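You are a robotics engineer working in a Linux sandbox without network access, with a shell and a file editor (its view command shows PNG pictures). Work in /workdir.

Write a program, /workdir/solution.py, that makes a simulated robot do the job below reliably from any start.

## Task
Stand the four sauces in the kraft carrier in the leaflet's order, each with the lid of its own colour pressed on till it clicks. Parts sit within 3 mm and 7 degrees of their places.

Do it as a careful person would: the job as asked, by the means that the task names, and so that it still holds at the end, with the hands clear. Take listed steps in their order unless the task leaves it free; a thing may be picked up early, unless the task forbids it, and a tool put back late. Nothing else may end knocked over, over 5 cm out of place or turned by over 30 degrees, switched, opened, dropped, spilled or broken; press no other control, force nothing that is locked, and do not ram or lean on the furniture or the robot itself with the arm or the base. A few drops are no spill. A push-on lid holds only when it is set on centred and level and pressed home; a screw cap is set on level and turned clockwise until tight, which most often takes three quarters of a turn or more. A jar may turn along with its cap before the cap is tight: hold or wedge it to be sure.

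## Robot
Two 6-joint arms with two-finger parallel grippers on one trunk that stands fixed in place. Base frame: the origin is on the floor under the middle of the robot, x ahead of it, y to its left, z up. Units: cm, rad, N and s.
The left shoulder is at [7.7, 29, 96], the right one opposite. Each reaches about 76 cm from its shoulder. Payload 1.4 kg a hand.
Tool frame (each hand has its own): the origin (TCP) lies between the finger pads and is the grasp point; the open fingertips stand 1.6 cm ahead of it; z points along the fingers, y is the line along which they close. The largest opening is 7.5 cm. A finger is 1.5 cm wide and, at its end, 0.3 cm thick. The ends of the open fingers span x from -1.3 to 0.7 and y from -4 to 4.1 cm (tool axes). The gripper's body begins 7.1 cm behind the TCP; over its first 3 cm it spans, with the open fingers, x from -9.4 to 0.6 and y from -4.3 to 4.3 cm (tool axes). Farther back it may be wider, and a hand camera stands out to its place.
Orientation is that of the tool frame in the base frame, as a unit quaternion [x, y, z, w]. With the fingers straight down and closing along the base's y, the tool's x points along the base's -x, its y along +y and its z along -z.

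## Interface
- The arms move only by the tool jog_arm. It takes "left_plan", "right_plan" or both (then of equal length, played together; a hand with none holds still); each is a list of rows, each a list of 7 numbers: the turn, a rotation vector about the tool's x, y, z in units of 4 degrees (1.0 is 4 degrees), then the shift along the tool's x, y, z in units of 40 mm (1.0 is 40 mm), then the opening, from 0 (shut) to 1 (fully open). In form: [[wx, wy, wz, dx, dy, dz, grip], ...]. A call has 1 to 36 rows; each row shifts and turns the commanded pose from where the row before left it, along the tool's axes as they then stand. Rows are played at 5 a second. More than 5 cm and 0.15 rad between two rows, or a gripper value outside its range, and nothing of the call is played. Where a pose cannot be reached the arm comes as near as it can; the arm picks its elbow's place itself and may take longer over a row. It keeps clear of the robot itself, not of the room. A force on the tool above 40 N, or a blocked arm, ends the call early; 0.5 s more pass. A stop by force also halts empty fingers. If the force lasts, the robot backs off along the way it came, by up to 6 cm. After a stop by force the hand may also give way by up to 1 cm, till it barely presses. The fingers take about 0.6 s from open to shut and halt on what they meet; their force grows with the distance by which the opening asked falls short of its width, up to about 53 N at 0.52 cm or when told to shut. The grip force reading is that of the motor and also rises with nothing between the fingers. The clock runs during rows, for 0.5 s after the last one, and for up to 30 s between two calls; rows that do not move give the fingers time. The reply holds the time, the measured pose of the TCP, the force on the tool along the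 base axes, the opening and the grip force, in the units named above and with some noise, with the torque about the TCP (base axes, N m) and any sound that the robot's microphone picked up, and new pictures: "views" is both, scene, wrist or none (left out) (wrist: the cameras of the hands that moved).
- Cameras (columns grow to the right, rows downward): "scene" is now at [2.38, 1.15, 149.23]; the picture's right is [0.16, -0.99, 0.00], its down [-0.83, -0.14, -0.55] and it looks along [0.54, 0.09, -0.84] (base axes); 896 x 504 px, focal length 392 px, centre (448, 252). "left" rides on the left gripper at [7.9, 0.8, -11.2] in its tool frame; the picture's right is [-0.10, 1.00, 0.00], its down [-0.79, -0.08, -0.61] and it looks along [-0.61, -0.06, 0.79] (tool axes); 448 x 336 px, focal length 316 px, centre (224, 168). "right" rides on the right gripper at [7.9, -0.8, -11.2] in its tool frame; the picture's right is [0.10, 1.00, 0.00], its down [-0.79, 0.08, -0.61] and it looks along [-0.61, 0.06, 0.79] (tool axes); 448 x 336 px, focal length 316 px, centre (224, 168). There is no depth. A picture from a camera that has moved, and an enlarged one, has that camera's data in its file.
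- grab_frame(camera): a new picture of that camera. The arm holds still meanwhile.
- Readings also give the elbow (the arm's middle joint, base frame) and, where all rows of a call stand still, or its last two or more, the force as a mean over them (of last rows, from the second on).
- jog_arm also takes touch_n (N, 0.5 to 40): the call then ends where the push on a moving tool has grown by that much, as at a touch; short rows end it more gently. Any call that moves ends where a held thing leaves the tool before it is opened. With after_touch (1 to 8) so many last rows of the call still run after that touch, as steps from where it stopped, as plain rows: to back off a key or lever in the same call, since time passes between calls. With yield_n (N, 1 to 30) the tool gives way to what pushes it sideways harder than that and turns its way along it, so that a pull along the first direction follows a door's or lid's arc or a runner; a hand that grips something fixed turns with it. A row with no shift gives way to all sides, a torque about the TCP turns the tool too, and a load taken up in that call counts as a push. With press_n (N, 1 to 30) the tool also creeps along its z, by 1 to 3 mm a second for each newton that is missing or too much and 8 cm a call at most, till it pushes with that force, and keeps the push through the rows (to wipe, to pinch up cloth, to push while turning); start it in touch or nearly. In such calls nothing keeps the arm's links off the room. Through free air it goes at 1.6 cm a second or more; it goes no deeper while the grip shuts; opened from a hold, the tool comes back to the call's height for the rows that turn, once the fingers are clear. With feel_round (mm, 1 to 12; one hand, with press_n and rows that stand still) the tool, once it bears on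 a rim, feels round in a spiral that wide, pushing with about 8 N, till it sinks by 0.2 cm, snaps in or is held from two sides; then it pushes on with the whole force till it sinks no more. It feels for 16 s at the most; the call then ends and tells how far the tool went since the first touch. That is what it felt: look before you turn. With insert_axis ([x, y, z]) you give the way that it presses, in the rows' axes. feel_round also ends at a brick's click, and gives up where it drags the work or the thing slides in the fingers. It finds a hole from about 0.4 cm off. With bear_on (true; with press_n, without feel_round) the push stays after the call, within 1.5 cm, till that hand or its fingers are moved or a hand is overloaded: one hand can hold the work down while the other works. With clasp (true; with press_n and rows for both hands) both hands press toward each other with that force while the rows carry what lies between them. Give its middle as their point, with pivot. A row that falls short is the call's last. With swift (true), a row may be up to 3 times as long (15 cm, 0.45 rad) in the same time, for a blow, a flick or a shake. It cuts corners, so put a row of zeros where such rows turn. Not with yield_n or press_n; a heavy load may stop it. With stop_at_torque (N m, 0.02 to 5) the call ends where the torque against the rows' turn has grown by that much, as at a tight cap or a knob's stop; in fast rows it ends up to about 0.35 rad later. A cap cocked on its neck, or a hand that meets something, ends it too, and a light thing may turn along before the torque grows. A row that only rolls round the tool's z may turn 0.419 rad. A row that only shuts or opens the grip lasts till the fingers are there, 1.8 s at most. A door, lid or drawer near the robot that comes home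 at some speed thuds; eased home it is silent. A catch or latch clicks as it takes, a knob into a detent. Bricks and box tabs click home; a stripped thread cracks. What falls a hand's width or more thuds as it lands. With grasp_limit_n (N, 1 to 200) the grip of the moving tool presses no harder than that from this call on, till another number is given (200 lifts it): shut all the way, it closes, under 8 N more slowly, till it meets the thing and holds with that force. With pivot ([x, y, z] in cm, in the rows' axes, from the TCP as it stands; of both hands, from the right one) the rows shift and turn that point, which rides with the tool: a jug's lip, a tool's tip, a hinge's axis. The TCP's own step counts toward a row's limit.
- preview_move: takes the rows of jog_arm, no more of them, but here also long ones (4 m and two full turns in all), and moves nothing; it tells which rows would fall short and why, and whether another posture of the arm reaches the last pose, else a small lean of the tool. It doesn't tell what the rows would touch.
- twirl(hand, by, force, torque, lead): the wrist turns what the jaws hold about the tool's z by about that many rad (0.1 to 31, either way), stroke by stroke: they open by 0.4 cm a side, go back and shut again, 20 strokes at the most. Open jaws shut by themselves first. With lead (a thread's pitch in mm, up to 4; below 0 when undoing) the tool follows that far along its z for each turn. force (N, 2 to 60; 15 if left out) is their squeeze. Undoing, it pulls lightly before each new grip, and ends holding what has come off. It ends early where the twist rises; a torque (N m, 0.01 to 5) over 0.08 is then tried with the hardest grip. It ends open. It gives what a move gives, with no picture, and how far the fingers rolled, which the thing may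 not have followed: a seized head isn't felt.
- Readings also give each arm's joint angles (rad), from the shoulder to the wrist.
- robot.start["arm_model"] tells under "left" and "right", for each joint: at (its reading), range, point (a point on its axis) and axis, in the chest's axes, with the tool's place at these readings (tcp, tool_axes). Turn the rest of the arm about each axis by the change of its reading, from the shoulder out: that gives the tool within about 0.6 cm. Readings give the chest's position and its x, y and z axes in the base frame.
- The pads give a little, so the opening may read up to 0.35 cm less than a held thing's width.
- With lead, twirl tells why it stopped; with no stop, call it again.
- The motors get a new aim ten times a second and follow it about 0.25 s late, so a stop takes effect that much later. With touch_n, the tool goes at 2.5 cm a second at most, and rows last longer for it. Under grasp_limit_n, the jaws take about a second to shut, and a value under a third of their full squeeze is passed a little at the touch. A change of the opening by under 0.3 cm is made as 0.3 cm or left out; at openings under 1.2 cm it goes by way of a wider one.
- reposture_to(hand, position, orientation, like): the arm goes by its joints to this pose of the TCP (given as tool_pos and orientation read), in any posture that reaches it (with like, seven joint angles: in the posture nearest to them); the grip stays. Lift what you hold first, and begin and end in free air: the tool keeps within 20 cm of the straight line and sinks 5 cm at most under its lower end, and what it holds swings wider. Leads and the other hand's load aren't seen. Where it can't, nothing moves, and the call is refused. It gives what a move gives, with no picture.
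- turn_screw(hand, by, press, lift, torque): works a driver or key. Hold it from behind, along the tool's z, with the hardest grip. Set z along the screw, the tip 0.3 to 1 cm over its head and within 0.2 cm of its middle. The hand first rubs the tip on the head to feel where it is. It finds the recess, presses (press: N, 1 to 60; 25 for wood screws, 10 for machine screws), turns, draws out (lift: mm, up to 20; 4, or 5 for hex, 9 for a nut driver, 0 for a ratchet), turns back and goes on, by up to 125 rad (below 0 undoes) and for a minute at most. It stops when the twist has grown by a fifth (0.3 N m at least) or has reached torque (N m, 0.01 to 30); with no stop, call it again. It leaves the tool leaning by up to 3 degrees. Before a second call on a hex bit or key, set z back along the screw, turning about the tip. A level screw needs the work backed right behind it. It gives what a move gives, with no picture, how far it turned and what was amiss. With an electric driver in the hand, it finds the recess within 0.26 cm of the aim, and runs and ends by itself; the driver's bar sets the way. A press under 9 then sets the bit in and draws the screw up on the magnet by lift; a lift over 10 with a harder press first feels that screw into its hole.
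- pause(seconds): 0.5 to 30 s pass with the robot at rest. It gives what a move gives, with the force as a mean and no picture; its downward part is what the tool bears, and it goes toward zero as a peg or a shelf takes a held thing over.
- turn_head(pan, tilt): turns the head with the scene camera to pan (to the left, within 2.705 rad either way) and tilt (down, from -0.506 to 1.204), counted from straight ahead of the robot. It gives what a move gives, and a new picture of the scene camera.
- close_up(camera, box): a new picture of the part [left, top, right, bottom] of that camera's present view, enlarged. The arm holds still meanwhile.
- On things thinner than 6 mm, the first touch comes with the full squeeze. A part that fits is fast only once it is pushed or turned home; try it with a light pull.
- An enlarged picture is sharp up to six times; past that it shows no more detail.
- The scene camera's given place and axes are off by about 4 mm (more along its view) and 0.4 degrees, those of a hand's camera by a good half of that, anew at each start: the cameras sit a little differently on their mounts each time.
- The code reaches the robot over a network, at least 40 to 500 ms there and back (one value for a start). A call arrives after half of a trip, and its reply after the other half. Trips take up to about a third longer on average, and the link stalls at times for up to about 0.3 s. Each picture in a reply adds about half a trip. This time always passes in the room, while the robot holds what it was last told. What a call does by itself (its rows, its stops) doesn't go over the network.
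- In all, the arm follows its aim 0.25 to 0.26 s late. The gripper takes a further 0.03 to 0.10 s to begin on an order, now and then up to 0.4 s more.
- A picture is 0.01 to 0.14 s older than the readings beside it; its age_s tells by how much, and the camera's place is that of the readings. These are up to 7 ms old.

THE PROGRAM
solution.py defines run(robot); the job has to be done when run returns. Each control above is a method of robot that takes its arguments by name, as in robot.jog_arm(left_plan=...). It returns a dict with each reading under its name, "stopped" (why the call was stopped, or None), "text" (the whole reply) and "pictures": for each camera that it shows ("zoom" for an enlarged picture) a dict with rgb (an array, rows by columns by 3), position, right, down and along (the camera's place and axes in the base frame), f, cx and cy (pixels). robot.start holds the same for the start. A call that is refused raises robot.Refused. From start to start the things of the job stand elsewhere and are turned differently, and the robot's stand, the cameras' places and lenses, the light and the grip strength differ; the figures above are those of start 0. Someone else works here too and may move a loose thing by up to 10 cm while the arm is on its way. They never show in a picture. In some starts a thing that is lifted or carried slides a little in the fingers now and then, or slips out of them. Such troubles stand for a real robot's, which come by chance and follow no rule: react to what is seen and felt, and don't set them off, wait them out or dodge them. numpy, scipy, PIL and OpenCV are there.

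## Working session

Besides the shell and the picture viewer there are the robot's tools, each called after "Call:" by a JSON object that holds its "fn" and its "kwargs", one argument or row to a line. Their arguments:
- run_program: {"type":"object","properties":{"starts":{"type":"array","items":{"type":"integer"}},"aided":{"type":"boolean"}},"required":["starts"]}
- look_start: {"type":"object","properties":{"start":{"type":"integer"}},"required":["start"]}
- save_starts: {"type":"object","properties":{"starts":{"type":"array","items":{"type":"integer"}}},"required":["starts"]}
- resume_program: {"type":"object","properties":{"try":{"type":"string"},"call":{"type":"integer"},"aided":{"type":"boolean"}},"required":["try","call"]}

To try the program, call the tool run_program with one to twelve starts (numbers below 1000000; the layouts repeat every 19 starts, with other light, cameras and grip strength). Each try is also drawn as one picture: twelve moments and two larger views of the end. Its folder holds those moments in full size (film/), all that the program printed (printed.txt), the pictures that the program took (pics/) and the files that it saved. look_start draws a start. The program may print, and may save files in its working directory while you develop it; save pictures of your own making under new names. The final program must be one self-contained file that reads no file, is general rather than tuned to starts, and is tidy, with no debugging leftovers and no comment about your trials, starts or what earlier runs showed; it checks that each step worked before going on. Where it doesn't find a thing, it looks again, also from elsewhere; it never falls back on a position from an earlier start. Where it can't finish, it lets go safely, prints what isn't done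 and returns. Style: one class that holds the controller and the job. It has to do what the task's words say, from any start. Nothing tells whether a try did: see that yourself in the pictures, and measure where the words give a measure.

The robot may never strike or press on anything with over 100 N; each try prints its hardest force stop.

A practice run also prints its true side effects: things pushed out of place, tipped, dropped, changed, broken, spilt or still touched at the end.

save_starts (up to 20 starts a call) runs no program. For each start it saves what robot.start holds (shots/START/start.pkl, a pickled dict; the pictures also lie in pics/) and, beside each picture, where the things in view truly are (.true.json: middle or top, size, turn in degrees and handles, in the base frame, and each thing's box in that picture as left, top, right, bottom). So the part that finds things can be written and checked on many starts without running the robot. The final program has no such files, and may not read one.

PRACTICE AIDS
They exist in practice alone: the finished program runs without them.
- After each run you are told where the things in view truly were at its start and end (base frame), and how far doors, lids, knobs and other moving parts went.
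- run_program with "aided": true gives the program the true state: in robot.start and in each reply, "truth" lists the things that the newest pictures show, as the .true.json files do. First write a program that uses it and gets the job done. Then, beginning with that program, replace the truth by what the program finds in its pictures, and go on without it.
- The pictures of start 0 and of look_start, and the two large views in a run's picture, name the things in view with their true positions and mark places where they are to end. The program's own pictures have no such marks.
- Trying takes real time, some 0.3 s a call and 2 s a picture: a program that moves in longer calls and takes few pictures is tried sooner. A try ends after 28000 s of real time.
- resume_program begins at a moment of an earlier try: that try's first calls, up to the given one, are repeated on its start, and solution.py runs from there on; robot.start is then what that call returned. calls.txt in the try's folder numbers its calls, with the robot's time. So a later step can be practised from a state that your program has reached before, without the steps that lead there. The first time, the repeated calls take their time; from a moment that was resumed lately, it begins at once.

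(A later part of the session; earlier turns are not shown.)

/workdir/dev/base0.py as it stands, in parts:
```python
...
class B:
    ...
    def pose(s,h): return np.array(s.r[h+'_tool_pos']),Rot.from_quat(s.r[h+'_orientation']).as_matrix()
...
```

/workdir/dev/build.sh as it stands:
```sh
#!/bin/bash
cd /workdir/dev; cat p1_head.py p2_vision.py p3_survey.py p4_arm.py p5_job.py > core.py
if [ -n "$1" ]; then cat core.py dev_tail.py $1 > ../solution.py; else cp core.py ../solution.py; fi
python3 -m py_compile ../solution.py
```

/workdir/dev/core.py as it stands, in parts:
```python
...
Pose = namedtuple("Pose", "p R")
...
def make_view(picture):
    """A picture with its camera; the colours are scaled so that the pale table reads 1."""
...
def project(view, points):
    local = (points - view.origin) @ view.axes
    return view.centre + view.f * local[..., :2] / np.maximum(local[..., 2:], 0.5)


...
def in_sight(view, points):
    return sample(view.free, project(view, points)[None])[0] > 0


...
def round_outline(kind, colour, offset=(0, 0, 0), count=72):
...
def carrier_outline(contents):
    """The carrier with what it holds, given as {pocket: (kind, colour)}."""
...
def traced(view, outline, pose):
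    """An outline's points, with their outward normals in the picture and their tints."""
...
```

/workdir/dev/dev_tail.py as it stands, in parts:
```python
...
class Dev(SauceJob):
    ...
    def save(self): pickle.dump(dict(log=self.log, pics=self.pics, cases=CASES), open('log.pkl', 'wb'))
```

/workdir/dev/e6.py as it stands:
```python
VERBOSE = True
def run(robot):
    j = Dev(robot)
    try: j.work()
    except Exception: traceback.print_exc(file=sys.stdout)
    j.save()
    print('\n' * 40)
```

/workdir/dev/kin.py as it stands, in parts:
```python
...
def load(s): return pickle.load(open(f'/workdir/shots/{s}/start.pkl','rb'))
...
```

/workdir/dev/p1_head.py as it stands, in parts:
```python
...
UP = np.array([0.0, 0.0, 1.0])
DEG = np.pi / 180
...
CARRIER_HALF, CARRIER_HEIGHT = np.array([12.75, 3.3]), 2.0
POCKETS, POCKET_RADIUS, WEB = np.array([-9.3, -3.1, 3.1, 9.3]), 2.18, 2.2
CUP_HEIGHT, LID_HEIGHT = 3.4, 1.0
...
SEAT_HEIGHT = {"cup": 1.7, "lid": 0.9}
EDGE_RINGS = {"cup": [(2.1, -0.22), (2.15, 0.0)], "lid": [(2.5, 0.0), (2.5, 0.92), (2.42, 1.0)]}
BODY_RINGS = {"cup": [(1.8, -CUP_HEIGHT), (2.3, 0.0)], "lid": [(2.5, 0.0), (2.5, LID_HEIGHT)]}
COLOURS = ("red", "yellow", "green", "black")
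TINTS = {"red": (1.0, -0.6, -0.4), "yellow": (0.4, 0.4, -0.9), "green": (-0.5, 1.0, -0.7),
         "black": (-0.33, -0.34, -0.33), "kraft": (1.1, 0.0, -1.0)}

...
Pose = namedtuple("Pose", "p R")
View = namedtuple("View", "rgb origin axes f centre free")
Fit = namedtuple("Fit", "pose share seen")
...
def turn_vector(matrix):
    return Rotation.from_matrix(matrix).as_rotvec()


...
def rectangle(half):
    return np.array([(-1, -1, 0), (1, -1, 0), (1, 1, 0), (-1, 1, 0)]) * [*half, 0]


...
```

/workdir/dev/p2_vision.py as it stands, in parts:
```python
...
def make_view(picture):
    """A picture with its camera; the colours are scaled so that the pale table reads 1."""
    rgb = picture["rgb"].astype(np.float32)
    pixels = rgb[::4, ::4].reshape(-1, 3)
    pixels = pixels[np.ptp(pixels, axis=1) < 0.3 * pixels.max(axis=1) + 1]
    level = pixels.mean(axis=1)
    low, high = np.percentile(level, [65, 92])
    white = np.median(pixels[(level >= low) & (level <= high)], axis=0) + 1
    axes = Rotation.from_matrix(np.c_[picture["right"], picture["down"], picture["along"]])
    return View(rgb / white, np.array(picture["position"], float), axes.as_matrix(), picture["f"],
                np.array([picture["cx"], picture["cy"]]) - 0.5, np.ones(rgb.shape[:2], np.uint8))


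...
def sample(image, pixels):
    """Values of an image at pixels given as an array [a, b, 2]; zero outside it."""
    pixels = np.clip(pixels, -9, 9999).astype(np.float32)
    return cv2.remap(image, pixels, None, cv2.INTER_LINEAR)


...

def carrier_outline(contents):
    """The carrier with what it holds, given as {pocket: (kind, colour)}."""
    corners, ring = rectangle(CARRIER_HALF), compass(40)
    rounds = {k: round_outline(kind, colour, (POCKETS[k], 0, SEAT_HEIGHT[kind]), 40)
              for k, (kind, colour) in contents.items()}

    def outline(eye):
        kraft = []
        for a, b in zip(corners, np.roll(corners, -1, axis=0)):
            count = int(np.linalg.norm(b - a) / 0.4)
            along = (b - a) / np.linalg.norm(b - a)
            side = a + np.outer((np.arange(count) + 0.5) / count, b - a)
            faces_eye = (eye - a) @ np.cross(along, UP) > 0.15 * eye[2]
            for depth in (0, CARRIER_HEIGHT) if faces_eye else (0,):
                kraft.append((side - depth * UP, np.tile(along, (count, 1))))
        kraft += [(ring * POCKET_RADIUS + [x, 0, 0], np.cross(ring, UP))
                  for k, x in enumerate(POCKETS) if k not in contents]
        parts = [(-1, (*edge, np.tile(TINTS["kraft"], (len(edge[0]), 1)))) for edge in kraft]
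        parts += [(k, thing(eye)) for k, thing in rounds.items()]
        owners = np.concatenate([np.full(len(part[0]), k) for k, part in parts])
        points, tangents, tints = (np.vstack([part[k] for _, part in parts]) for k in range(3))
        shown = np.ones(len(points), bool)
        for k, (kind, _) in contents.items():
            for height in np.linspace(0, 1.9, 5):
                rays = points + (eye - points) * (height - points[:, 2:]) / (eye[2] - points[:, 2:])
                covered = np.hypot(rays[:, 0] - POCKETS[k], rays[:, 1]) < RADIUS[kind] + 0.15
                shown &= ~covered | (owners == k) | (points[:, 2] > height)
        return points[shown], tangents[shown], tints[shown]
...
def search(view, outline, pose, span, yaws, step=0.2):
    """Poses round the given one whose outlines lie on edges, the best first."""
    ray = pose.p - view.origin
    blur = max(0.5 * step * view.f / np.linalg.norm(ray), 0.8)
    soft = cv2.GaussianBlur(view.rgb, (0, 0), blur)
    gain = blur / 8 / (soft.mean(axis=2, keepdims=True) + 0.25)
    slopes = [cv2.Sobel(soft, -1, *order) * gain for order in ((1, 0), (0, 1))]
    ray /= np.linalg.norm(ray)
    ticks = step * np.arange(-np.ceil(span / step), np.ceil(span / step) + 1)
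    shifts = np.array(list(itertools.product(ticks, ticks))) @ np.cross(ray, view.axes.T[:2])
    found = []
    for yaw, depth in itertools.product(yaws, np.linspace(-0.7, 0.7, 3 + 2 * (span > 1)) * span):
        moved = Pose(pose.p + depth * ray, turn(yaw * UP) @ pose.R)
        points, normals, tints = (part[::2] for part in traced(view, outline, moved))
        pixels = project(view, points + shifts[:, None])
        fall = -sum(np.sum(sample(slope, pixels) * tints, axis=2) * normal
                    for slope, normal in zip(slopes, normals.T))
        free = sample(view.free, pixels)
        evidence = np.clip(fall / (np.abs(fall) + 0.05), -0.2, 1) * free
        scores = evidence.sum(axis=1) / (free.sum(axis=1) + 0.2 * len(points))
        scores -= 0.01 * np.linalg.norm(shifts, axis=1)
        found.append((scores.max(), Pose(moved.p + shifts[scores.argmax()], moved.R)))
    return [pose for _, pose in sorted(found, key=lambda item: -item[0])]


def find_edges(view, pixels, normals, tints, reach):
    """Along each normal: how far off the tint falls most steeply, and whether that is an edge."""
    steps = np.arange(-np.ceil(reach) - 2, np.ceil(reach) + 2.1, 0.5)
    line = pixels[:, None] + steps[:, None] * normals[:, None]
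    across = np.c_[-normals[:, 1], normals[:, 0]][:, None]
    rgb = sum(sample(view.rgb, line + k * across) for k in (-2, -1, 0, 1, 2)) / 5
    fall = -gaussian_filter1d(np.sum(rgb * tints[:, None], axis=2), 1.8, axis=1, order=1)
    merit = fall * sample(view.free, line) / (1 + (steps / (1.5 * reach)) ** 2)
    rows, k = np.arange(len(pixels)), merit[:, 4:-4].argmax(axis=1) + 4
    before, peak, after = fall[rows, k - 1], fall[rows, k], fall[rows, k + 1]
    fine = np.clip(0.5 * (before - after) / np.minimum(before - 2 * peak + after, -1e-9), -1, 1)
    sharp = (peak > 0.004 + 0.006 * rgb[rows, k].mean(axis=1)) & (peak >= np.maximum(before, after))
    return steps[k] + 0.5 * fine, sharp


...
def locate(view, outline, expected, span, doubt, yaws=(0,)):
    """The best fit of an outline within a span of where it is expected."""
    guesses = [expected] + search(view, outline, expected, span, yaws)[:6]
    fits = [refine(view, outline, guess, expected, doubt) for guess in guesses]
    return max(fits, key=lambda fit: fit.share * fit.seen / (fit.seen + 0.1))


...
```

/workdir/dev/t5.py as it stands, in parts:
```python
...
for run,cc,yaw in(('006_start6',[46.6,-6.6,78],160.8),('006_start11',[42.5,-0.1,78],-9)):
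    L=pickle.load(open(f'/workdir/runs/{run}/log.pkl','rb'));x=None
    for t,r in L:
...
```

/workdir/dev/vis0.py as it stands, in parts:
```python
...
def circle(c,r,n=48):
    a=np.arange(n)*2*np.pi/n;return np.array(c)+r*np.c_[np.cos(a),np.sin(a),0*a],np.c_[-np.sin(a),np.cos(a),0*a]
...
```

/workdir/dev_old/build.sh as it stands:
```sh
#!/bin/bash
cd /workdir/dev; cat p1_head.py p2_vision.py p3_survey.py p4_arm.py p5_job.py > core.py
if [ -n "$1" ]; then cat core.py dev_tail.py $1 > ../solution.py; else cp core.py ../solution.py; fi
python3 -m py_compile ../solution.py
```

Call:
{"fn": "run_program", "kwargs": {
  "starts": [7,1],
  "aided": true
}}

```text
start 7: the program ran to its end; ended at 32 s after 20 calls; force stops 0; side effects: none; picture: runs/009_start7/film.png
truly, at the start (base frame, cm): kraft cup carrier middle [55.3, -2.3, 77.0], turned -16.0 degrees; red chilli sauce portion middle [47.2, 19.2, 78.1], turned -105.0 degrees; yellow mustard sauce portion middle [40.8, 19.0, 78.1], turned -90.0 degrees; green herb sauce portion middle [51.5, 28.9, 78.1], turned 83.0 degrees; black soy sauce portion middle [40.8, 27.0, 78.1], turned -90.0 degrees; red sauce lid middle [53.9, -28.2, 76.9], turned -95.0 degrees; yellow sauce lid middle [45.2, -35.5, 76.9], turned -95.0 degrees; green sauce lid middle [53.2, -36.1, 76.9], turned -95.0 degrees; black sauce lid middle [45.9, -27.5, 76.9], turned -95.0 degrees; scalloped lunch box right front flap middle [32.2, -63.7, 89.9], turned to 82.6 degrees (shut 0.0, open 90.0); scalloped lunch box front wall middle [41.3, -60.2, 91.3], turned to 71.9 degrees (shut 0.0, open 90.0); scalloped lunch box right wall middle [31.5, -67.9, 84.5], turned to 69.4 degrees (shut 0.0, open 90.0); scalloped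 lunch box left front flap middle [50.6, -62.9, 90.0], turned to 82.5 degrees (shut 0.0, open 90.0); white cup tray middle [44.8, 23.0, 76.4], turned -90.0 degrees; scalloped lunch box left wall middle [51.8, -67.1, 84.5], turned to 69.0 degrees (shut 0.0, open 90.0); grey lid tray middle [49.5, -31.8, 76.4], turned -95.0 degrees
truly, at the end (base frame, cm): kraft cup carrier middle [42.0, -6.8, 77.0], turned 44.0 degrees; red chilli sauce portion middle [47.2, 19.2, 78.1], turned -105.0 degrees; yellow mustard sauce portion middle [40.8, 19.0, 78.1], turned -90.0 degrees; green herb sauce portion middle [51.5, 28.9, 78.1], turned 83.0 degrees; black soy sauce portion middle [40.8, 27.0, 78.1], turned -90.0 degrees; red sauce lid middle [53.9, -28.2, 76.9], turned -95.0 degrees; yellow sauce lid middle [45.2, -35.5, 76.9], turned -95.0 degrees; green sauce lid middle [53.2, -36.1, 76.9], turned -95.0 degrees; black sauce lid middle [45.9, -27.5, 76.9], turned -95.0 degrees; grey lid tray middle [49.5, -31.8, 76.4], turned -95.0 degrees; scalloped lunch box right front flap middle [32.2, -63.7, 89.9], turned to 82.6 degrees (shut 0.0, open 90.0); scalloped lunch box front wall middle [41.3, -60.2, 91.3], turned to 71.9 degrees (shut 0.0, open 90.0); scalloped lunch box right wall middle [31.5, -67.9, 84.5], turned to 69.4 degrees (shut 0.0, open 90.0); scalloped lunch box left front flap middle [50.6, -62.9, 90.0], turned to 82.5 degrees (shut 0.0, open 90.0); white cup tray middle [44.8, 23.0, 76.4], turned -90.0 degrees; scalloped lunch box left wall middle [51.8, -67.1, 84.5], turned to 69.0 degrees (shut 0.0, open 90.0)
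truly, parts that move: scalloped lunch box right front flap turns from 0 (shut) to 90 (open) degrees: 82.6 at the start, 82.6 to 82.6 on the way, 82.6 at the end; scalloped lunch box front wall turns from 0 (shut) to 90 (open) degrees: 71.9 at the start, 71.9 to 71.9 on the way, 71.9 at the end; scalloped lunch box right wall turns from 0 (shut) to 90 (open) degrees: 69.4 at the start, 69.4 to 69.4 on the way, 69.4 at the end; scalloped lunch box left front flap turns from 0 (shut) to 90 (open) degrees: 82.5 at the start, 82.5 to 82.5 on the way, 82.5 at the end; scalloped lunch box left wall turns from 0 (shut) to 90 (open) degrees: 69 at the start, 69 to 69 on the way, 69 at the end
   drive 1 dq [  0 -16  -2  -4  -1   6] dp [ 0.08 -0.    0.33]
   drive 2 dq [ -1 -15   1  -7   1  -6] dp [ 0.07 -0.11  0.26]
 [0] find_carrier c5 share 0.70 seen 1.00 dp [-0.81  0.14  0.87] dw [-0.02 -0.05  1.74]
SURVEY c10 t=6 [55.69 -2.11 78.87] -16 {} ['bc', 'gc', 'gl', 'rc', 'rl', 'yc', 'yl']
   TRUE carrier [55.3, -2.3, 77.0] -16.0 0 
SLIDE 0.4s 68.13041786332465 ('left', array([-10.38,   0.  ,   0.76]), np.float64(6.6), array([42.19, -6.61, 78.87]), 44, np.float64(52.46479590077912))
   drive 11 dq [-1  9  2  6  3  2] dp [-0.18  0.23 -0.48]
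 [23] sight_carrier c12 share 0.47 seen 0.93 dp [-0.09 -2.02  0.44] dw [-1.21 -2.29  0.34]
   drive 13 dq [-2 15  2 -5  0  0] dp [-0.08  0.14 -0.75]
 [24] sight_carrier c14 share 0.57 seen 0.66 dp [ 0.18  0.18 -0.08] dw [-0.74 -0.54  0.35]
   drive 15 dq [ 1  0  1 -1  2  0] dp [-0.01 -0.   -0.02]
   nudge 1 [-0.21 -0.    1.47] -> [-0.01 -0.    1.44]
   drive 16 dq [ 2 13 -3  3  0  1] dp [-0.23  0.03 -0.55]
 [25] sight_carrier c17 share 0.56 seen 0.49 dp [0.17 0.   0.14] dw [-0.46 -0.02 -0.01]
   grip left 0 10 -> 6.52 10.1
   drive 19 dq [ 3 -4  7  0 -5  1] dp [-0.25 -0.03  0.03]
   grip left 8.2 None -> 7.49 0.1
Traceback (most recent call last):
  File "solution.py", line 1124, in run
    try: j.work()
         ~~~~~~^^
  File "solution.py", line 1033, in work
    self.slide_carrier(*slide)
    ~~~~~~~~~~~~~~~~~~^^^^^^^^
  File "solution.py", line 925, in slide_carrier
    self.move(hand, at(7), speed=6)
    ~~~~~~~~~^^^^^^^^^^^^^^^^^^^^^^
  File "solution.py", line 662, in move
    raise RuntimeError("a pose is out of reach")
RuntimeError: a pose is out of reach

start 1: the program ran to its end; ended at 111 s after 74 calls; force stops 0; side effects: sauce cup yellow is still touched; picture: runs/009_start1/film.png
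truly, at the start (base frame, cm): kraft cup carrier middle [47.6, -1.0, 77.0], turned 29.0 degrees; red chilli sauce portion middle [45.1, 15.0, 78.1], turned -178.0 degrees; yellow mustard sauce portion middle [34.6, 17.9, 78.1], turned -90.0 degrees; green herb sauce portion middle [41.4, 22.0, 78.1], turned 132.0 degrees; black soy sauce portion middle [34.6, 25.9, 78.1], turned -90.0 degrees; red sauce lid middle [47.7, -26.8, 76.9], turned -91.0 degrees; yellow sauce lid middle [39.5, -34.7, 76.9], turned -91.0 degrees; green sauce lid middle [47.5, -34.8, 76.9], turned -91.0 degrees; black sauce lid middle [39.7, -26.7, 76.9], turned -91.0 degrees; white cup tray middle [38.6, 21.9, 76.4], turned -90.0 degrees; grey lid tray middle [43.6, -30.7, 76.4], turned -91.0 degrees
truly, at the end (base frame, cm): kraft cup carrier middle [41.0, -3.0, 77.0], turned 30.0 degrees; red chilli sauce portion middle [49.0, 1.5, 78.0], turned 171.0 degrees; yellow mustard sauce portion middle [43.2, -0.8, 83.4], turned -77.0 degrees; green herb sauce portion middle [41.4, 22.0, 78.1], turned 132.0 degrees; black soy sauce portion middle [34.6, 25.9, 78.1], turned -90.0 degrees; red sauce lid middle [47.7, -26.8, 76.9], turned -91.0 degrees; yellow sauce lid middle [39.5, -34.7, 76.9], turned -91.0 degrees; green sauce lid middle [47.5, -34.8, 76.9], turned -91.0 degrees; black sauce lid middle [39.7, -26.7, 76.9], turned -91.0 degrees; scalloped lunch box front wall middle [36.3, -60.2, 91.3], turned to 71.9 degrees (shut 0.0, open 90.0); white cup tray middle [38.6, 21.9, 76.4], turned -90.0 degrees; scalloped lunch box right front flap middle [27.2, -63.7, 89.9], turned to 82.6 degrees (shut 0.0, open 90.0); grey lid tray middle [43.6, -30.7, 76.4], turned -91.0 degrees;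 scalloped lunch box right wall middle [26.5, -67.9, 84.5], turned to 69.4 degrees (shut 0.0, open 90.0); sauce set leaflet middle [77.0, 13.2, 89.6], turned -81.0 degrees; rubber stamp middle [60.5, -54.5, 79.9], turned -82.0 degrees
truly, parts that move: scalloped lunch box front wall turns from 0 (shut) to 90 (open) degrees: 71.9 at the start, 71.9 to 71.9 on the way, 71.9 at the end; scalloped lunch box right front flap turns from 0 (shut) to 90 (open) degrees: 82.6 at the start, 82.6 to 82.6 on the way, 82.6 at the end; scalloped lunch box right wall turns from 0 (shut) to 90 (open) degrees: 69.4 at the start, 69.4 to 69.4 on the way, 69.4 at the end
1 seen 0.23 dp [-0.21  0.08 -0.02] dw [-0.13 -0.53  0.07]
   off [ 0.18 -0.12 -0.27] lean 0.3 F [2.4, -1.9, 5.4]
   grip left 5.64 None -> 5.64 0.1
   drive 54 dq [ -1   8 -15   9   0   0] dp [ 0.1   0.02 -0.03]
   drive 55 dq [  3 -19  -8  -1   1   3] dp [0.17 0.01 0.53]
 [63] find_carrier c57 share 0.45 seen 1.00 dp [-0.02 -0.02 -0.09] dw [ 0.01  0.   -0.03]
SURVEY c63 t=89 [40.98 -3.27 77.14] -150 {0: ('cup', 'red')} ['bc', 'gc', 'gl', 'rl', 'yc', 'yl']
   TRUE carrier [41.0, -3.0, 77.0] 30.0 0 red_cup -0.12,-0.10,z78.0 t0
PLAN cup left lean 10 [0, 30] [34.43 17.66 78.94] [43.67 -1.72 78.84]
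   drive 64 dq [ 3 12 -5  4 -1  7] dp [-0.07 -0.1  -0.22]
 [86] sight_thing c65 share 0.97 seen 1.00 dp [-0.09  0.01  0.65] dw [-1.49  2.32  0.  ]
   drive 66 dq [2 6 1 1 8 5] dp [-0.13  0.1  -0.2 ]
 [87] sight_thing c67 share 0.93 seen 1.00 dp [-0.14  0.06  0.09] dw [ 0.05  0.63 -0.  ]
   nudge 0 [-0.02  0.04  1.91] -> [-0.02  0.04  1.91]
   drive 68 dq [ 1  9 -2  6  5  0] dp [-0.19  0.14 -0.21]
 [88] sight_thing c69 share 0.76 seen 1.00 dp [-0.11  0.07  0.1 ] dw [ 0.03  0.29 -0.  ]
   grip left 0 10 -> 4.34 6.9
 [89] sight_held c71 share 0.76 seen 0.68 dp [ 0.06 -0.14 -0.11] dw [-0.42 -0.42  0.  ]
   drive 72 dq [-2 -7  4 -3  1  0] dp [0.04 0.06 0.12]
   drive 73 dq [-1 -3  2  2 -2 -5] dp [-0.03  0.08  0.08]
 [90] sight_held c74 share 0.92 seen 0.72 dp [ 0.15 -0.02 -0.17] dw [ 0.48 -0.74 -0.  ]
 [91] sight_carrier c74 share 0.56 seen 0.40 dp [ 0.05 -0.27  0.46] dw [-6.48 -3.72  0.44]
Traceback (most recent call last):
  File "solution.py", line 1124, in run
    try: j.work()
         ~~~~~~^^
  File "solution.py", line 1036, in work
    self.fetch(*steps[0])
    ~~~~~~~~~~^^^^^^^^^^^
  File "solution.py", line 999, in fetch
    self.line_up(hand, seat, first=True)
    ~~~~~~~~~~~~^^^^^^^^^^^^^^^^^^^^^^^^
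  File "solution.py", line 1090, in line_up
    v = super().line_up(hand, seat, first); o = self.held_off(hand, seat)
  File "solution.py", line 960, in line_up
    return self.sight_carrier(hand, view, first)
           ~~~~~~~~~~~~~~~~~~^^^^^^^^^^^^^^^^^^^
  File "solution.py", line 826, in sight_carrier
    return self.take_bearings(hand, view, fit.pose, self.carrier)
           ~~~~~~~~~~~~~~~~~~^^^^^^^^^^^^^^^^^^^^^^^^^^^^^^^^^^^^
  File "solution.py", line 794, in take_bearings
    raise RuntimeError("the picture does not agree with the arm's readings")
RuntimeError: the picture does not agree with the arm's readings
```

```bash
cd /workdir; grep -v drive runs/009_start1/printed.txt | head -42 | cut -c1-170; cat > dev/sheet.py <<'E'
import sys,glob
from PIL import Image
ims=[];run=None
for a in sys.argv[1:]:
    if 'start' in a: run=a; continue
    for k in range(int(a.split('-')[0]),int(a.split('-')[-1])+1):
        for f in glob.glob(f'/workdir/runs/{run}/fit{k:03d}.jpg'):
            im=Image.open(f); im.thumbnail((448,336)); ims.append(im)
n=min(4,len(ims));W=Image.new('RGB',(448*n,336*((len(ims)+n-1)//n)))
for k,i in enumerate(ims):W.paste(i,((k%n)*448,(k//n)*336))
W.save('/workdir/pics/a.png')
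E
python3 dev/sheet.py 009_start7 0 23-25 009_start1 0 53 55 57 59 61 63 91
```

```text
 [0] find_carrier c5 share 0.44 seen 1.00 dp [ 0.61 -0.   -0.8 ] dw [-0.    0.02 -0.28]
SURVEY c12 t=9 [47.61 -1.25 77.2 ] -150 {} ['bc', 'gc', 'gl', 'rc', 'rl', 'yc', 'yl']
   TRUE carrier [47.6, -1.0, 77.0] 29.0 0 
SLIDE 0.1s 59.85557090272954 ('right', array([ 0.38, -0.  ,  0.76]), np.float64(6.6), array([40.11, -4.25, 77.2 ]), -150, np.float64(51.98385804735175))
 [25] sight_carrier c14 share 0.55 seen 0.65 dp [-0.18 -0.51  0.82] dw [-2.83  1.33 -4.25]
 [26] sight_carrier c16 share 0.61 seen 0.71 dp [0.07 0.12 0.11] dw [-0.09  0.14 -0.07]
   nudge 4 [0.15 0.07 1.99] -> [-0.05  0.04  1.92]
 [27] sight_carrier c22 share 0.58 seen 0.65 dp [-0.07 -0.03  0.07] dw [ 0.19  0.03 -0.03]
   grip right 0 10 -> 6.5 13.3
   grip right 8.2 None -> 7.49 0.1
 [28] find_carrier c29 share 0.44 seen 1.00 dp [ 0.01 -0.03  0.02] dw [-0.    0.01 -0.21]
SURVEY c36 t=48 [41.01 -3.28 77.23] -150 {} ['bc', 'gc', 'gl', 'rc', 'rl', 'yc', 'yl']
   TRUE carrier [41.0, -3.0, 77.0] 30.0 0 
PLAN cup left lean 15 [0, 0] [44.88 14.8  79.03] [49.08  1.34 78.93]
 [53] sight_thing c38 share 0.85 seen 1.00 dp [-0.02  0.2   0.51] dw [-1.5   2.31  0.  ]
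 [54] sight_thing c40 share 0.85 seen 1.00 dp [-0.02 -0.01  0.1 ] dw [-0.01  0.52 -0.  ]
   nudge 0 [-0.03  0.07  2.03] -> [-0.03  0.07  2.03]
 [55] sight_thing c42 share 0.68 seen 1.00 dp [-0.25  0.04  0.2 ] dw [ 0.3   0.46 -0.  ]
   grip left 0 10 -> 4.34 7.2
 [56] sight_held c44 share 0.81 seen 0.67 dp [ 0.02 -0.08 -0.01] dw [ 0.68 -0.56  0.  ]
 [57] sight_held c47 share 0.52 seen 0.67 dp [0.08 0.15 0.03] dw [ 0.18 -0.17  0.  ]
 [58] sight_carrier c47 share 0.48 seen 0.38 dp [ 0.55 -0.49 -0.04] dw [-0.53 -0.47  0.16]
   off [-0.65  0.73  5.21] lean 0.7 F [-11.6, 7.4, -1.8]
 [59] sight_held c49 share 0.68 seen 0.69 dp [ 0.16 -0.19 -0.2 ] dw [-0.2  -0.23 -0.  ]
 [60] sight_carrier c49 share 0.50 seen 0.31 dp [ 0.01 -0.09  0.03] dw [-0.41  0.05  0.35]
   off [ 0.33 -0.22  2.44] lean 0.7 F [-9.2, 5.6, 0.5]
   nudge 1 [ 0.33 -0.22  2.44] -> [-0.01 -0.04  2.38]
 [61] sight_held c52 share 0.73 seen 0.71 dp [ 0.1  -0.1  -0.11] dw [-0.56 -0.45  0.  ]
 [62] sight_carrier c52 share 0.51 seen 0.23 dp [-0.21  0.08 -0.02] dw [-0.13 -0.53  0.07]
   off [ 0.18 -0.12 -0.27] lean 0.3 F [2.4, -1.9, 5.4]
   grip left 5.64 None -> 5.64 0.1
 [63] find_carrier c57 share 0.45 seen 1.00 dp [-0.02 -0.02 -0.09] dw [ 0.01  0.   -0.03]
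SURVEY c63 t=89 [40.98 -3.27 77.14] -150 {0: ('cup', 'red')} ['bc', 'gc', 'gl', 'rl', 'yc', 'yl']
   TRUE carrier [41.0, -3.0, 77.0] 30.0 0 red_cup -0.12,-0.10,z78.0 t0
PLAN cup left lean 10 [0, 30] [34.43 17.66 78.94] [43.67 -1.72 78.84]
 [86] sight_thing c65 share 0.97 seen 1.00 dp [-0.09  0.01  0.65] dw [-1.49  2.32  0.  ]
 [87] sight_thing c67 share 0.93 seen 1.00 dp [-0.14  0.06  0.09] dw [ 0.05  0.63 -0.  ]
   nudge 0 [-0.02  0.04  1.91] -> [-0.02  0.04  1.91]
 [88] sight_thing c69 share 0.76 seen 1.00 dp [-0.11  0.07  0.1 ] dw [ 0.03  0.29 -0.  ]
   grip left 0 10 -> 4.34 6.9
 [89] sight_held c71 share 0.76 seen 0.68 dp [ 0.06 -0.14 -0.11] dw [-0.42 -0.42  0.  ]
 [90] sight_held c74 share 0.92 seen 0.72 dp [ 0.15 -0.02 -0.17] dw [ 0.48 -0.74 -0.  ]
```

View /workdir/pics/a.png

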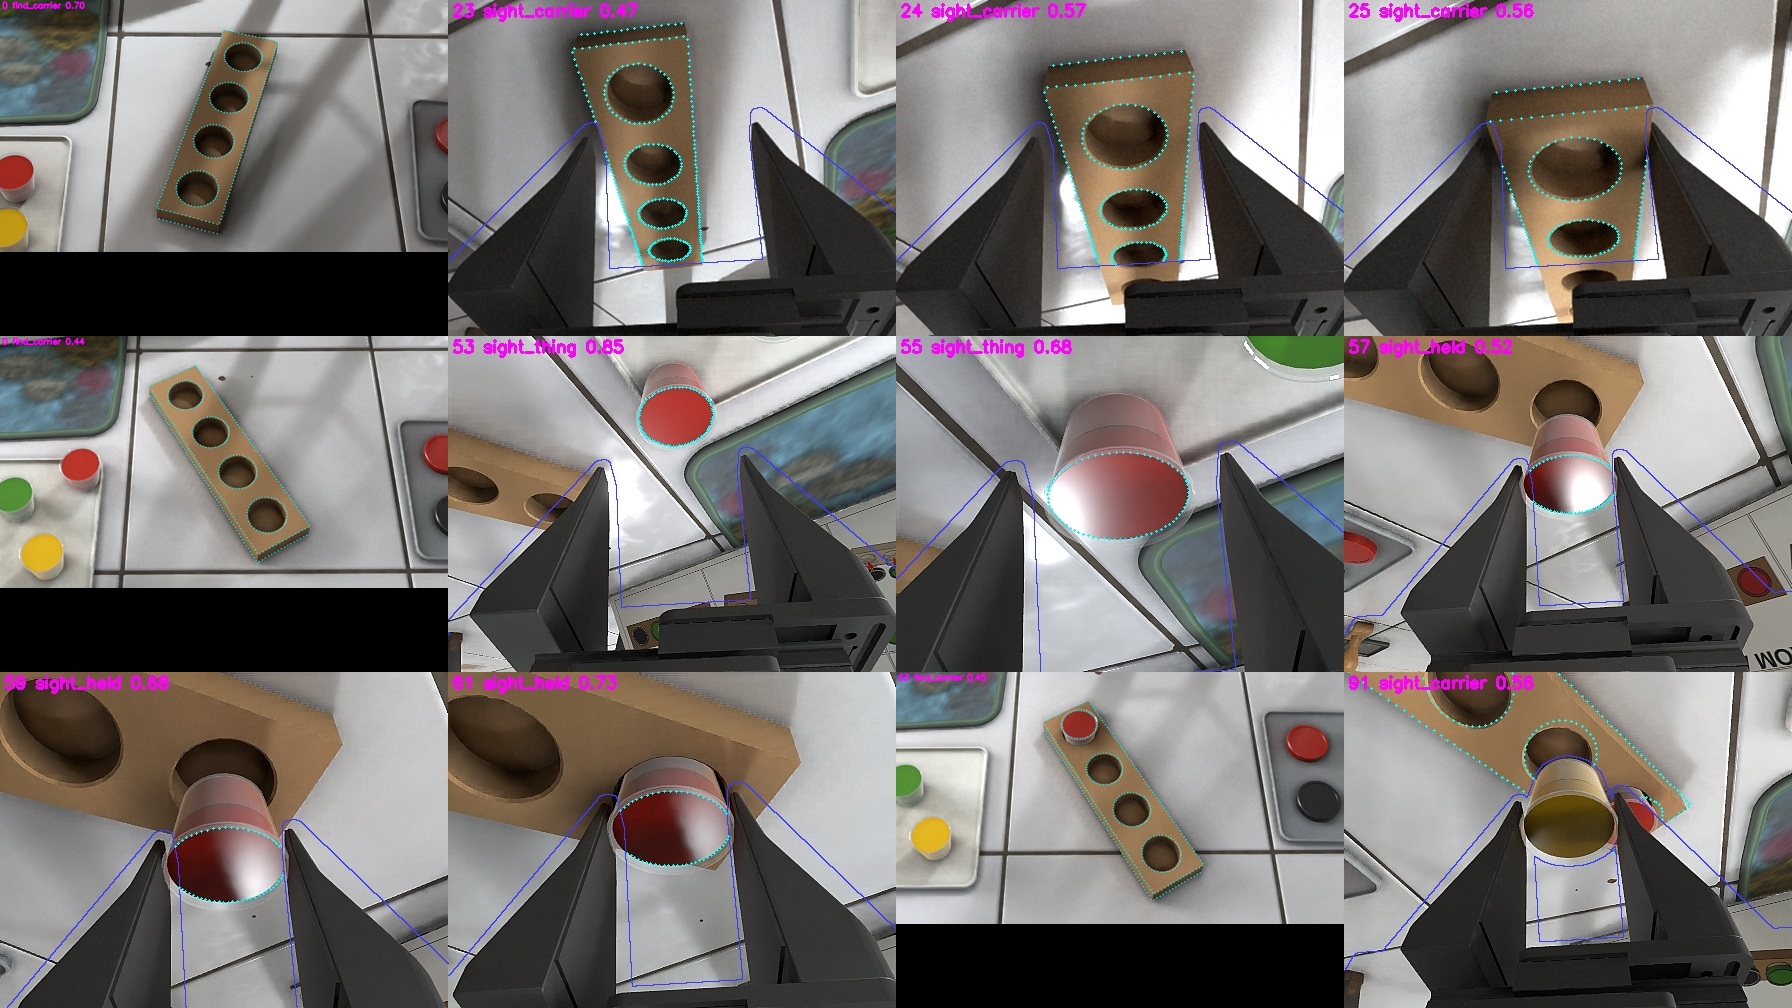

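```bash
cd /workdir/dev; cat > cases.py <<'E'
from core import *
import pickle, glob
np.set_printoptions(precision=2, suppress=True, linewidth=170)
_L={}
def log(run):
    if run not in _L: _L[run]=pickle.load(open(f'/workdir/runs/{run}/log.pkl','rb'))
    return _L[run]
def picture(run,k):
    p=dict(log(run)['pics'][k]); p['rgb']=cv2.imdecode(p['rgb'],1); return p
def case(run,k):
    c=log(run)['cases'][k]; p=picture(run,c['pic']); v=make_view(p)
    free=np.unpackbits(c['free'])[:v.free.size].reshape(v.free.shape)
    v=v._replace(origin=c['origin'],axes=c['axes'],free=free)
    o=round_outline(*c['spec'][1:]) if c['spec'][0]=='round' else carrier_outline(c['spec'][1])
    return c,v,o,p
def draw(v,o,pose,text='',scale=1,rgb=None,dots=True):
    im=np.clip((v.rgb[...,:3]*190 if rgb is None else rgb),0,255).astype(np.uint8)
    im=cv2.resize(im,None,fx=scale,fy=scale,interpolation=cv2.INTER_CUBIC)
    P=traced(v,o,pose)[0]
    if dots:
      for u in project(v,P[in_sight(v,P)]): cv2.circle(im,tuple(np.round((u+.5)*scale-.5).astype(int).tolist()),1,(0,255,255),-1)
    cv2.putText(im,text,(4,16),0,0.55,(255,0,255),2); return im
def sheet(ims,n=4,name='a',size=None):
    if size: ims=[cv2.resize(i,size,interpolation=cv2.INTER_AREA) for i in ims]
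    h=max(i.shape[0] for i in ims);w=max(i.shape[1] for i in ims)
    W=np.zeros((h*((len(ims)+n-1)//n),w*min(n,len(ims)),3),np.uint8)
    for k,i in enumerate(ims): W[k//n*h:k//n*h+i.shape[0],k%n*w:k%n*w+i.shape[1]]=i
    cv2.imwrite(f'/workdir/pics/{name}.png',W[...,::-1])
E
python3 - <<'E'
from cases import *
ims=[]
for run,k in (('009_start1',60),('009_start7',25),('009_start1',27),('009_start1',63)):
    c,v,o,p=case(run,k); im=draw(v,o,Pose(*c['fit'][0]),str(k),2)
    if im.shape[1]>900: im=im[100:772,500:1396]
    ims.append(im)
sheet(ims,2)
E
```

```text
(no output)
```

View /workdir/pics/a.png

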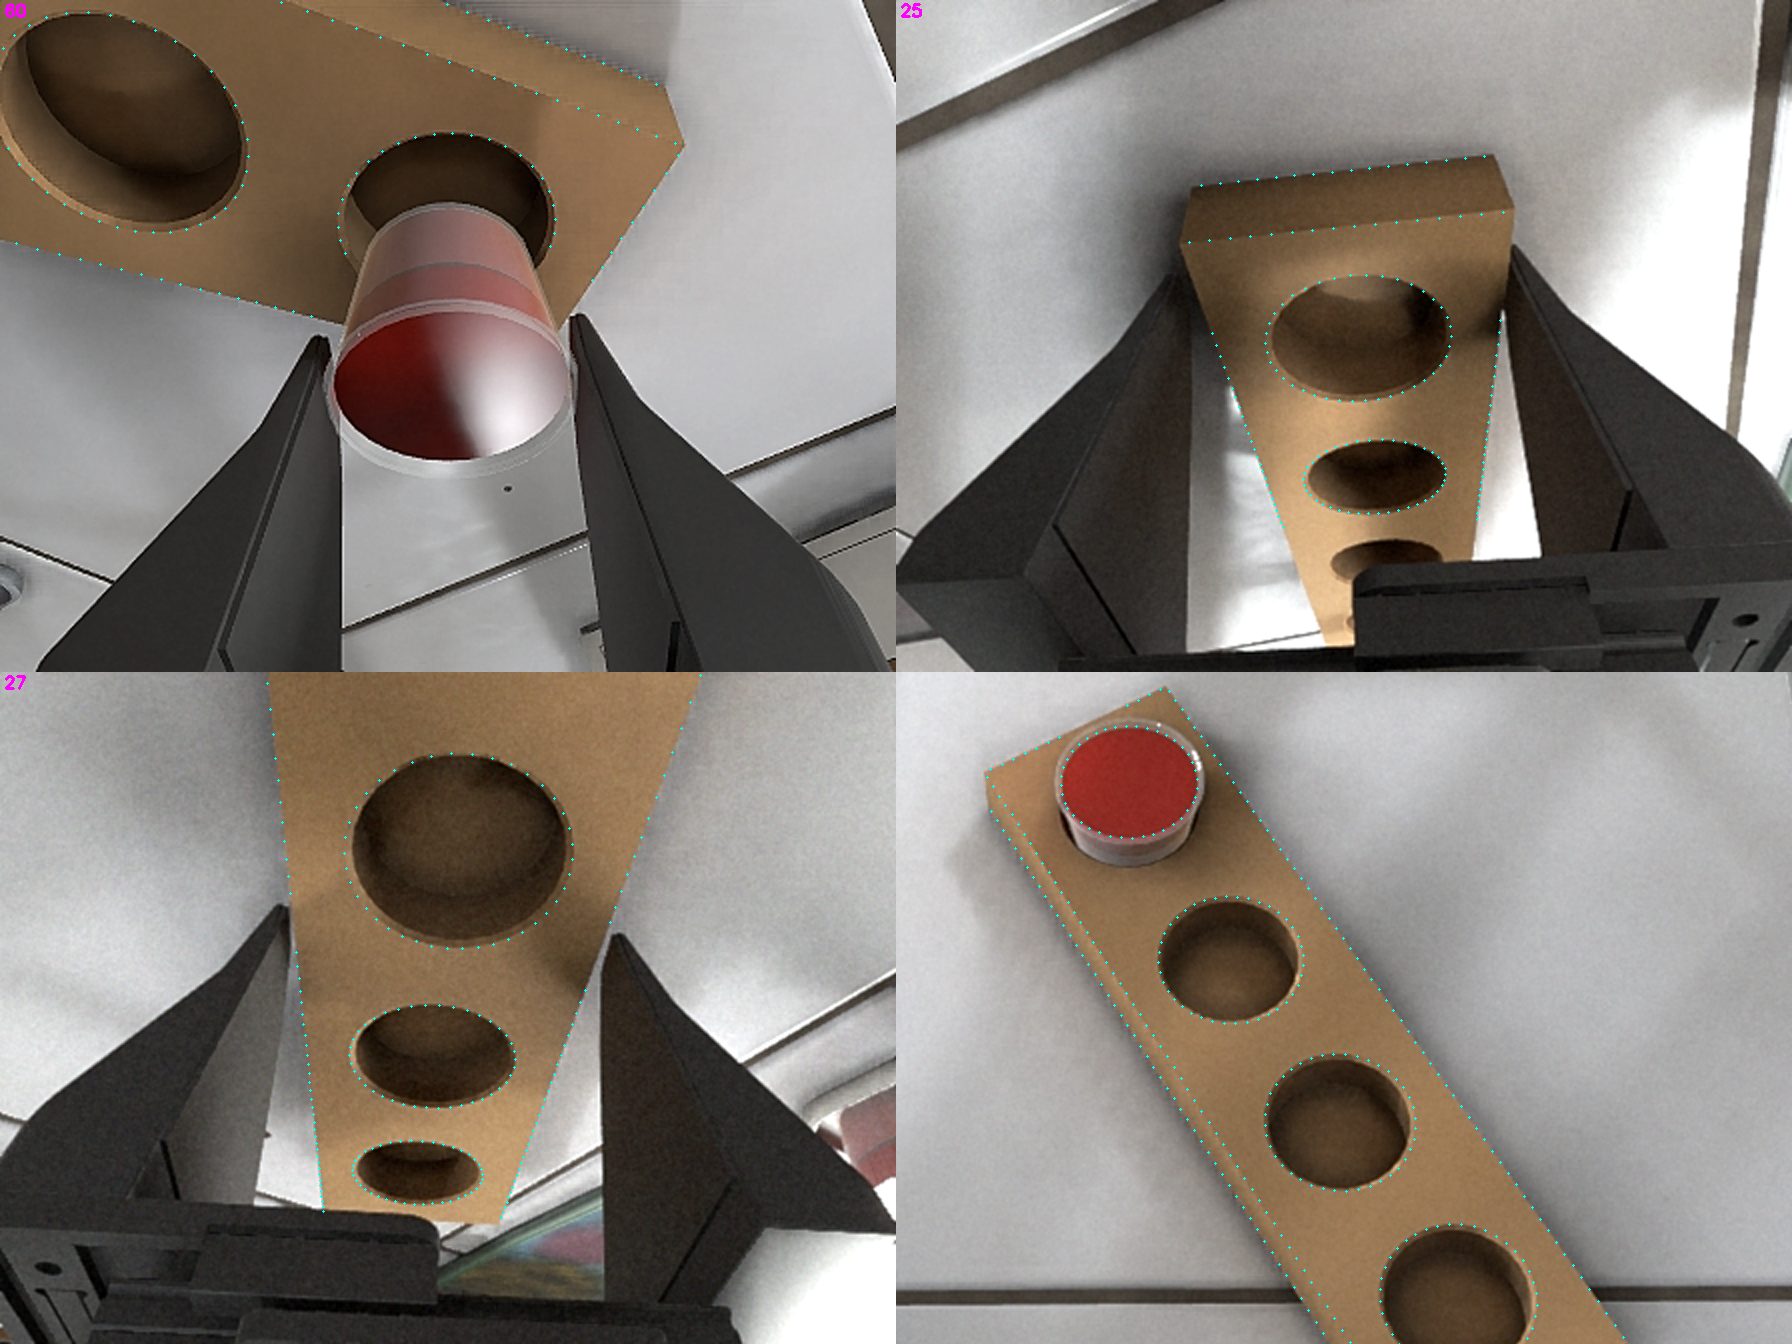

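```bash
cd /workdir/dev; python3 - <<'E'
s=open('p1_head.py').read()
s=s.replace('''EDGE_RINGS = {"cup": [(2.1, -0.22), (2.15, 0.0)], "lid": [(2.5, 0.0), (2.5, 0.92), (2.42, 1.0)]}''',
'''EDGE_RINGS = {"cup": [(2.1, -0.22), (2.15, 0.0)], "lid": [(2.5, 0.0), (2.5, 0.92), (2.42, 1.0)],
              "pocket": [(2.07, -0.12), (2.18, 0.0)]}''')
s=s.replace('''POCKETS, POCKET_RADIUS, WEB = np.array([-9.3, -3.1, 3.1, 9.3]), 2.18, 2.2''','''POCKETS, WEB = np.array([-9.3, -3.1, 3.1, 9.3]), 2.1''')
s=s.replace('''TINTS = {"red": (1.0, -0.6, -0.4), "yellow": (0.4, 0.4, -0.9), "green": (-0.5, 1.0, -0.7),
         "black": (-0.33, -0.34, -0.33), "kraft": (1.1, 0.0, -1.0)}''','''TINTS = {"red": (0.7, -0.5, -0.2), "yellow": (0.3, 0.4, -0.7), "green": (-0.4, 1.0, -0.6),
         "black": (-0.33, -0.34, -0.33), "kraft": (1.0, 0.3, -1.3)}''')
s=s.replace('View = namedtuple("View", "rgb origin axes f centre free")','View = namedtuple("View", "rgb shades origin axes f centre free")')
open('p1_head.py','w').write(s)
s=open('p2_vision.py').read()
s=s.replace('''    return View(rgb / white, np.array(picture["position"], float), axes.as_matrix(), picture["f"],
                np.array([picture["cx"], picture["cy"]]) - 0.5, np.ones(rgb.shape[:2], np.uint8))''','''    return View(rgb / white, np.log(rgb / white + 0.15), np.array(picture["position"], float),
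                axes.as_matrix(), picture["f"], np.array([picture["cx"], picture["cy"]]) - 0.5,
                np.pad(np.ones(np.subtract(rgb.shape[:2], 6), np.uint8), 3))''')
a=s.index("def carrier_outline(contents):"); b=s.index("        shown = np.ones(len(points), bool)")
s=s[:a]+'''def carrier_outline(contents):
    """The carrier with what it holds, given as {pocket: (kind, colour)}."""
    corners, rounds = rectangle(CARRIER_HALF), []
    for k, x in enumerate(POCKETS):
        kind, colour = contents.get(k, ("pocket", "black"))
        rounds.append(round_outline(kind, colour, (x, 0, SEAT_HEIGHT.get(kind, 0)), 40))

    def outline(eye):
        parts, owners = [thing(eye) for thing in rounds], np.repeat(range(4), 40)
        for a, b in zip(corners, np.roll(corners, -1, axis=0)):
            count = int(np.linalg.norm(b - a) / 0.4)
            along = (b - a) / np.linalg.norm(b - a)
            side = a + np.outer((np.arange(count) + 0.5) / count, b - a)
            faces_eye = (eye - a) @ np.cross(along, UP) > 0
            parts.append((side - faces_eye * CARRIER_HEIGHT * UP, np.tile(along, (count, 1)),
                          np.tile(TINTS["kraft"], (count, 1))))
            owners = np.r_[owners, [-1] * count]
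        points, tangents, tints = map(np.vstack, zip(*parts))
'''+s[b:]
s=s.replace('''    soft = cv2.GaussianBlur(view.rgb, (0, 0), blur)
    gain = blur / 8 / (soft.mean(axis=2, keepdims=True) + 0.25)
    slopes = [cv2.Sobel(soft, -1, *order) * gain for order in ((1, 0), (0, 1))]''','''    soft = cv2.GaussianBlur(view.shades, (0, 0), blur)
    slopes = [cv2.Sobel(soft, -1, *order) * blur / 8 for order in ((1, 0), (0, 1))]''')
s=s.replace('''    rgb = sum(sample(view.rgb, line + k * across) for k in (-2, -1, 0, 1, 2)) / 5
    fall = -gaussian_filter1d(np.sum(rgb * tints[:, None], axis=2), 1.8, axis=1, order=1)''','''    shades = sum(sample(view.shades, line + k * across) for k in (-2, -1, 0, 1, 2)) / 5
    fall = -gaussian_filter1d(np.sum(shades * tints[:, None], axis=2), 1.8, axis=1, order=1)''')
s=s.replace('''    sharp = (peak > 0.004 + 0.006 * rgb[rows, k].mean(axis=1)) & (peak >= np.maximum(before, after))''','''    sharp = (peak > 0.01) & (peak >= np.maximum(before, after))''')
s=s.replace('''    return cv2.remap(image, pixels, None, cv2.INTER_LINEAR)''','''    return cv2.remap(image, pixels, None, cv2.INTER_LINEAR)''')
open('p2_vision.py','w').write(s)
E
./build.sh e6.py; cat > t11.py <<'E'
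from cases import *
import sys
for run in sys.argv[1:]:
  for k,c in enumerate(log(run)['cases']):
    if c['who']=='loose_thing': continue
    c,v,o,p=case(run,k); e=Pose(*c['expected']); f=locate(v,o,e,c['span'],c['doubt'],c['yaws']); old=Pose(*c['fit'][0])
    print(run,k,c['who'],c['spec'][1:],'share %.2f -> %.2f'%(c['fit'][1],f.share),f.pose.p-old.p,turn_vector(f.pose.R@old.R.T)/DEG)
E
python3 t11.py 009_start7 009_start1
```

```text
009_start7 0 find_carrier ({},) share 0.70 -> 0.84 [ 0.09  0.01 -0.14] [-0.02 -0.08  0.02]
009_start7 23 sight_carrier ({},) share 0.47 -> 0.63 [ 0.1   0.   -0.01] [-1.25 -0.73  0.07]
009_start7 24 sight_carrier ({},) share 0.57 -> 0.68 [ 0.07 -0.   -0.02] [-0.88 -0.25 -0.11]
009_start7 25 sight_carrier ({},) share 0.56 -> 0.70 [ 0.05 -0.02 -0.01] [-0.23 -0.19 -0.13]
009_start1 0 find_carrier ({},) share 0.44 -> 0.80 [ 0.06  0.01 -0.1 ] [-0.01 -0.01 -0.03]
009_start1 25 sight_carrier ({},) share 0.55 -> 0.74 [ 0.11  0.07 -0.06] [-0.34  0.01  0.01]
009_start1 26 sight_carrier ({},) share 0.61 -> 0.82 [-0.04 -0.01 -0.03] [-0.25 -0.36  0.  ]
009_start1 27 sight_carrier ({},) share 0.58 -> 0.83 [-0.01  0.01 -0.02] [-0.63 -0.59  0.02]
009_start1 28 find_carrier ({},) share 0.44 -> 0.76 [ 0.06  0.01 -0.12] [-0.01 -0.01 -0.03]
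009_start1 53 sight_thing ('cup', 'red') share 0.85 -> 1.00 [ 0.04 -0.01 -0.03] [-0.08  0.54 -0.01]
009_start1 54 sight_thing ('cup', 'red') share 0.85 -> 0.82 [ 0.01 -0.01 -0.01] [-0.    0.05  0.  ]
009_start1 55 sight_thing ('cup', 'red') share 0.68 -> 0.64 [ 0.16 -0.05 -0.14] [-0.28 -0.35  0.  ]
009_start1 56 sight_held ('cup', 'red') share 0.81 -> 0.80 [ 0.07 -0.02 -0.05] [-0.44  0.14 -0.  ]
009_start1 57 sight_held ('cup', 'red') share 0.52 -> 0.46 [ 0.02 -0.01 -0.01] [-0.45  0.35 -0.  ]
009_start1 58 sight_carrier ({},) share 0.48 -> 0.97 [ 0.04  0.02 -0.06] [-0.87 -0.24 -0.17]
009_start1 59 sight_held ('cup', 'red') share 0.68 -> 0.68 [ 0.01 -0.   -0.  ] [-0.24  0.17 -0.  ]
009_start1 60 sight_carrier ({},) share 0.50 -> 0.95 [-0.04  0.04  0.  ] [-0.46 -0.26 -0.24]
009_start1 61 sight_held ('cup', 'red') share 0.73 -> 0.71 [-0.05  0.04  0.06] [ 0.11  0.25 -0.  ]
009_start1 62 sight_carrier ({},) share 0.51 -> 0.97 [ 0.01  0.01 -0.01] [-0.16 -0.04 -0.09]
009_start1 63 find_carrier ({0: ('cup', 'red')},) share 0.45 -> 0.73 [ 0.04  0.02 -0.06] [-0.01  0.   -0.05]
009_start1 86 sight_thing ('cup', 'yellow') share 0.97 -> 0.99 [ 0.09 -0.04 -0.14] [-0.22  0.46 -0.  ]
009_start1 87 sight_thing ('cup', 'yellow') share 0.93 -> 0.96 [ 0.04 -0.02 -0.05] [-0.09  0.04  0.  ]
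009_start1 88 sight_thing ('cup', 'yellow') share 0.76 -> 0.81 [ 0.02 -0.01 -0.02] [-0.08  0.05  0.  ]
009_start1 89 sight_held ('cup', 'yellow') share 0.76 -> 0.82 [ 0.05 -0.03 -0.06] [ 0.07 -0.16  0.  ]
009_start1 90 sight_held ('cup', 'yellow') share 0.92 -> 0.98 [-0.    0.    0.01] [0.16 0.41 0.  ]
009_start1 91 sight_carrier ({0: ('cup', 'red')},) share 0.56 -> 0.89 [ 0.39 -0.34 -0.42] [5.57 3.09 0.02]
```

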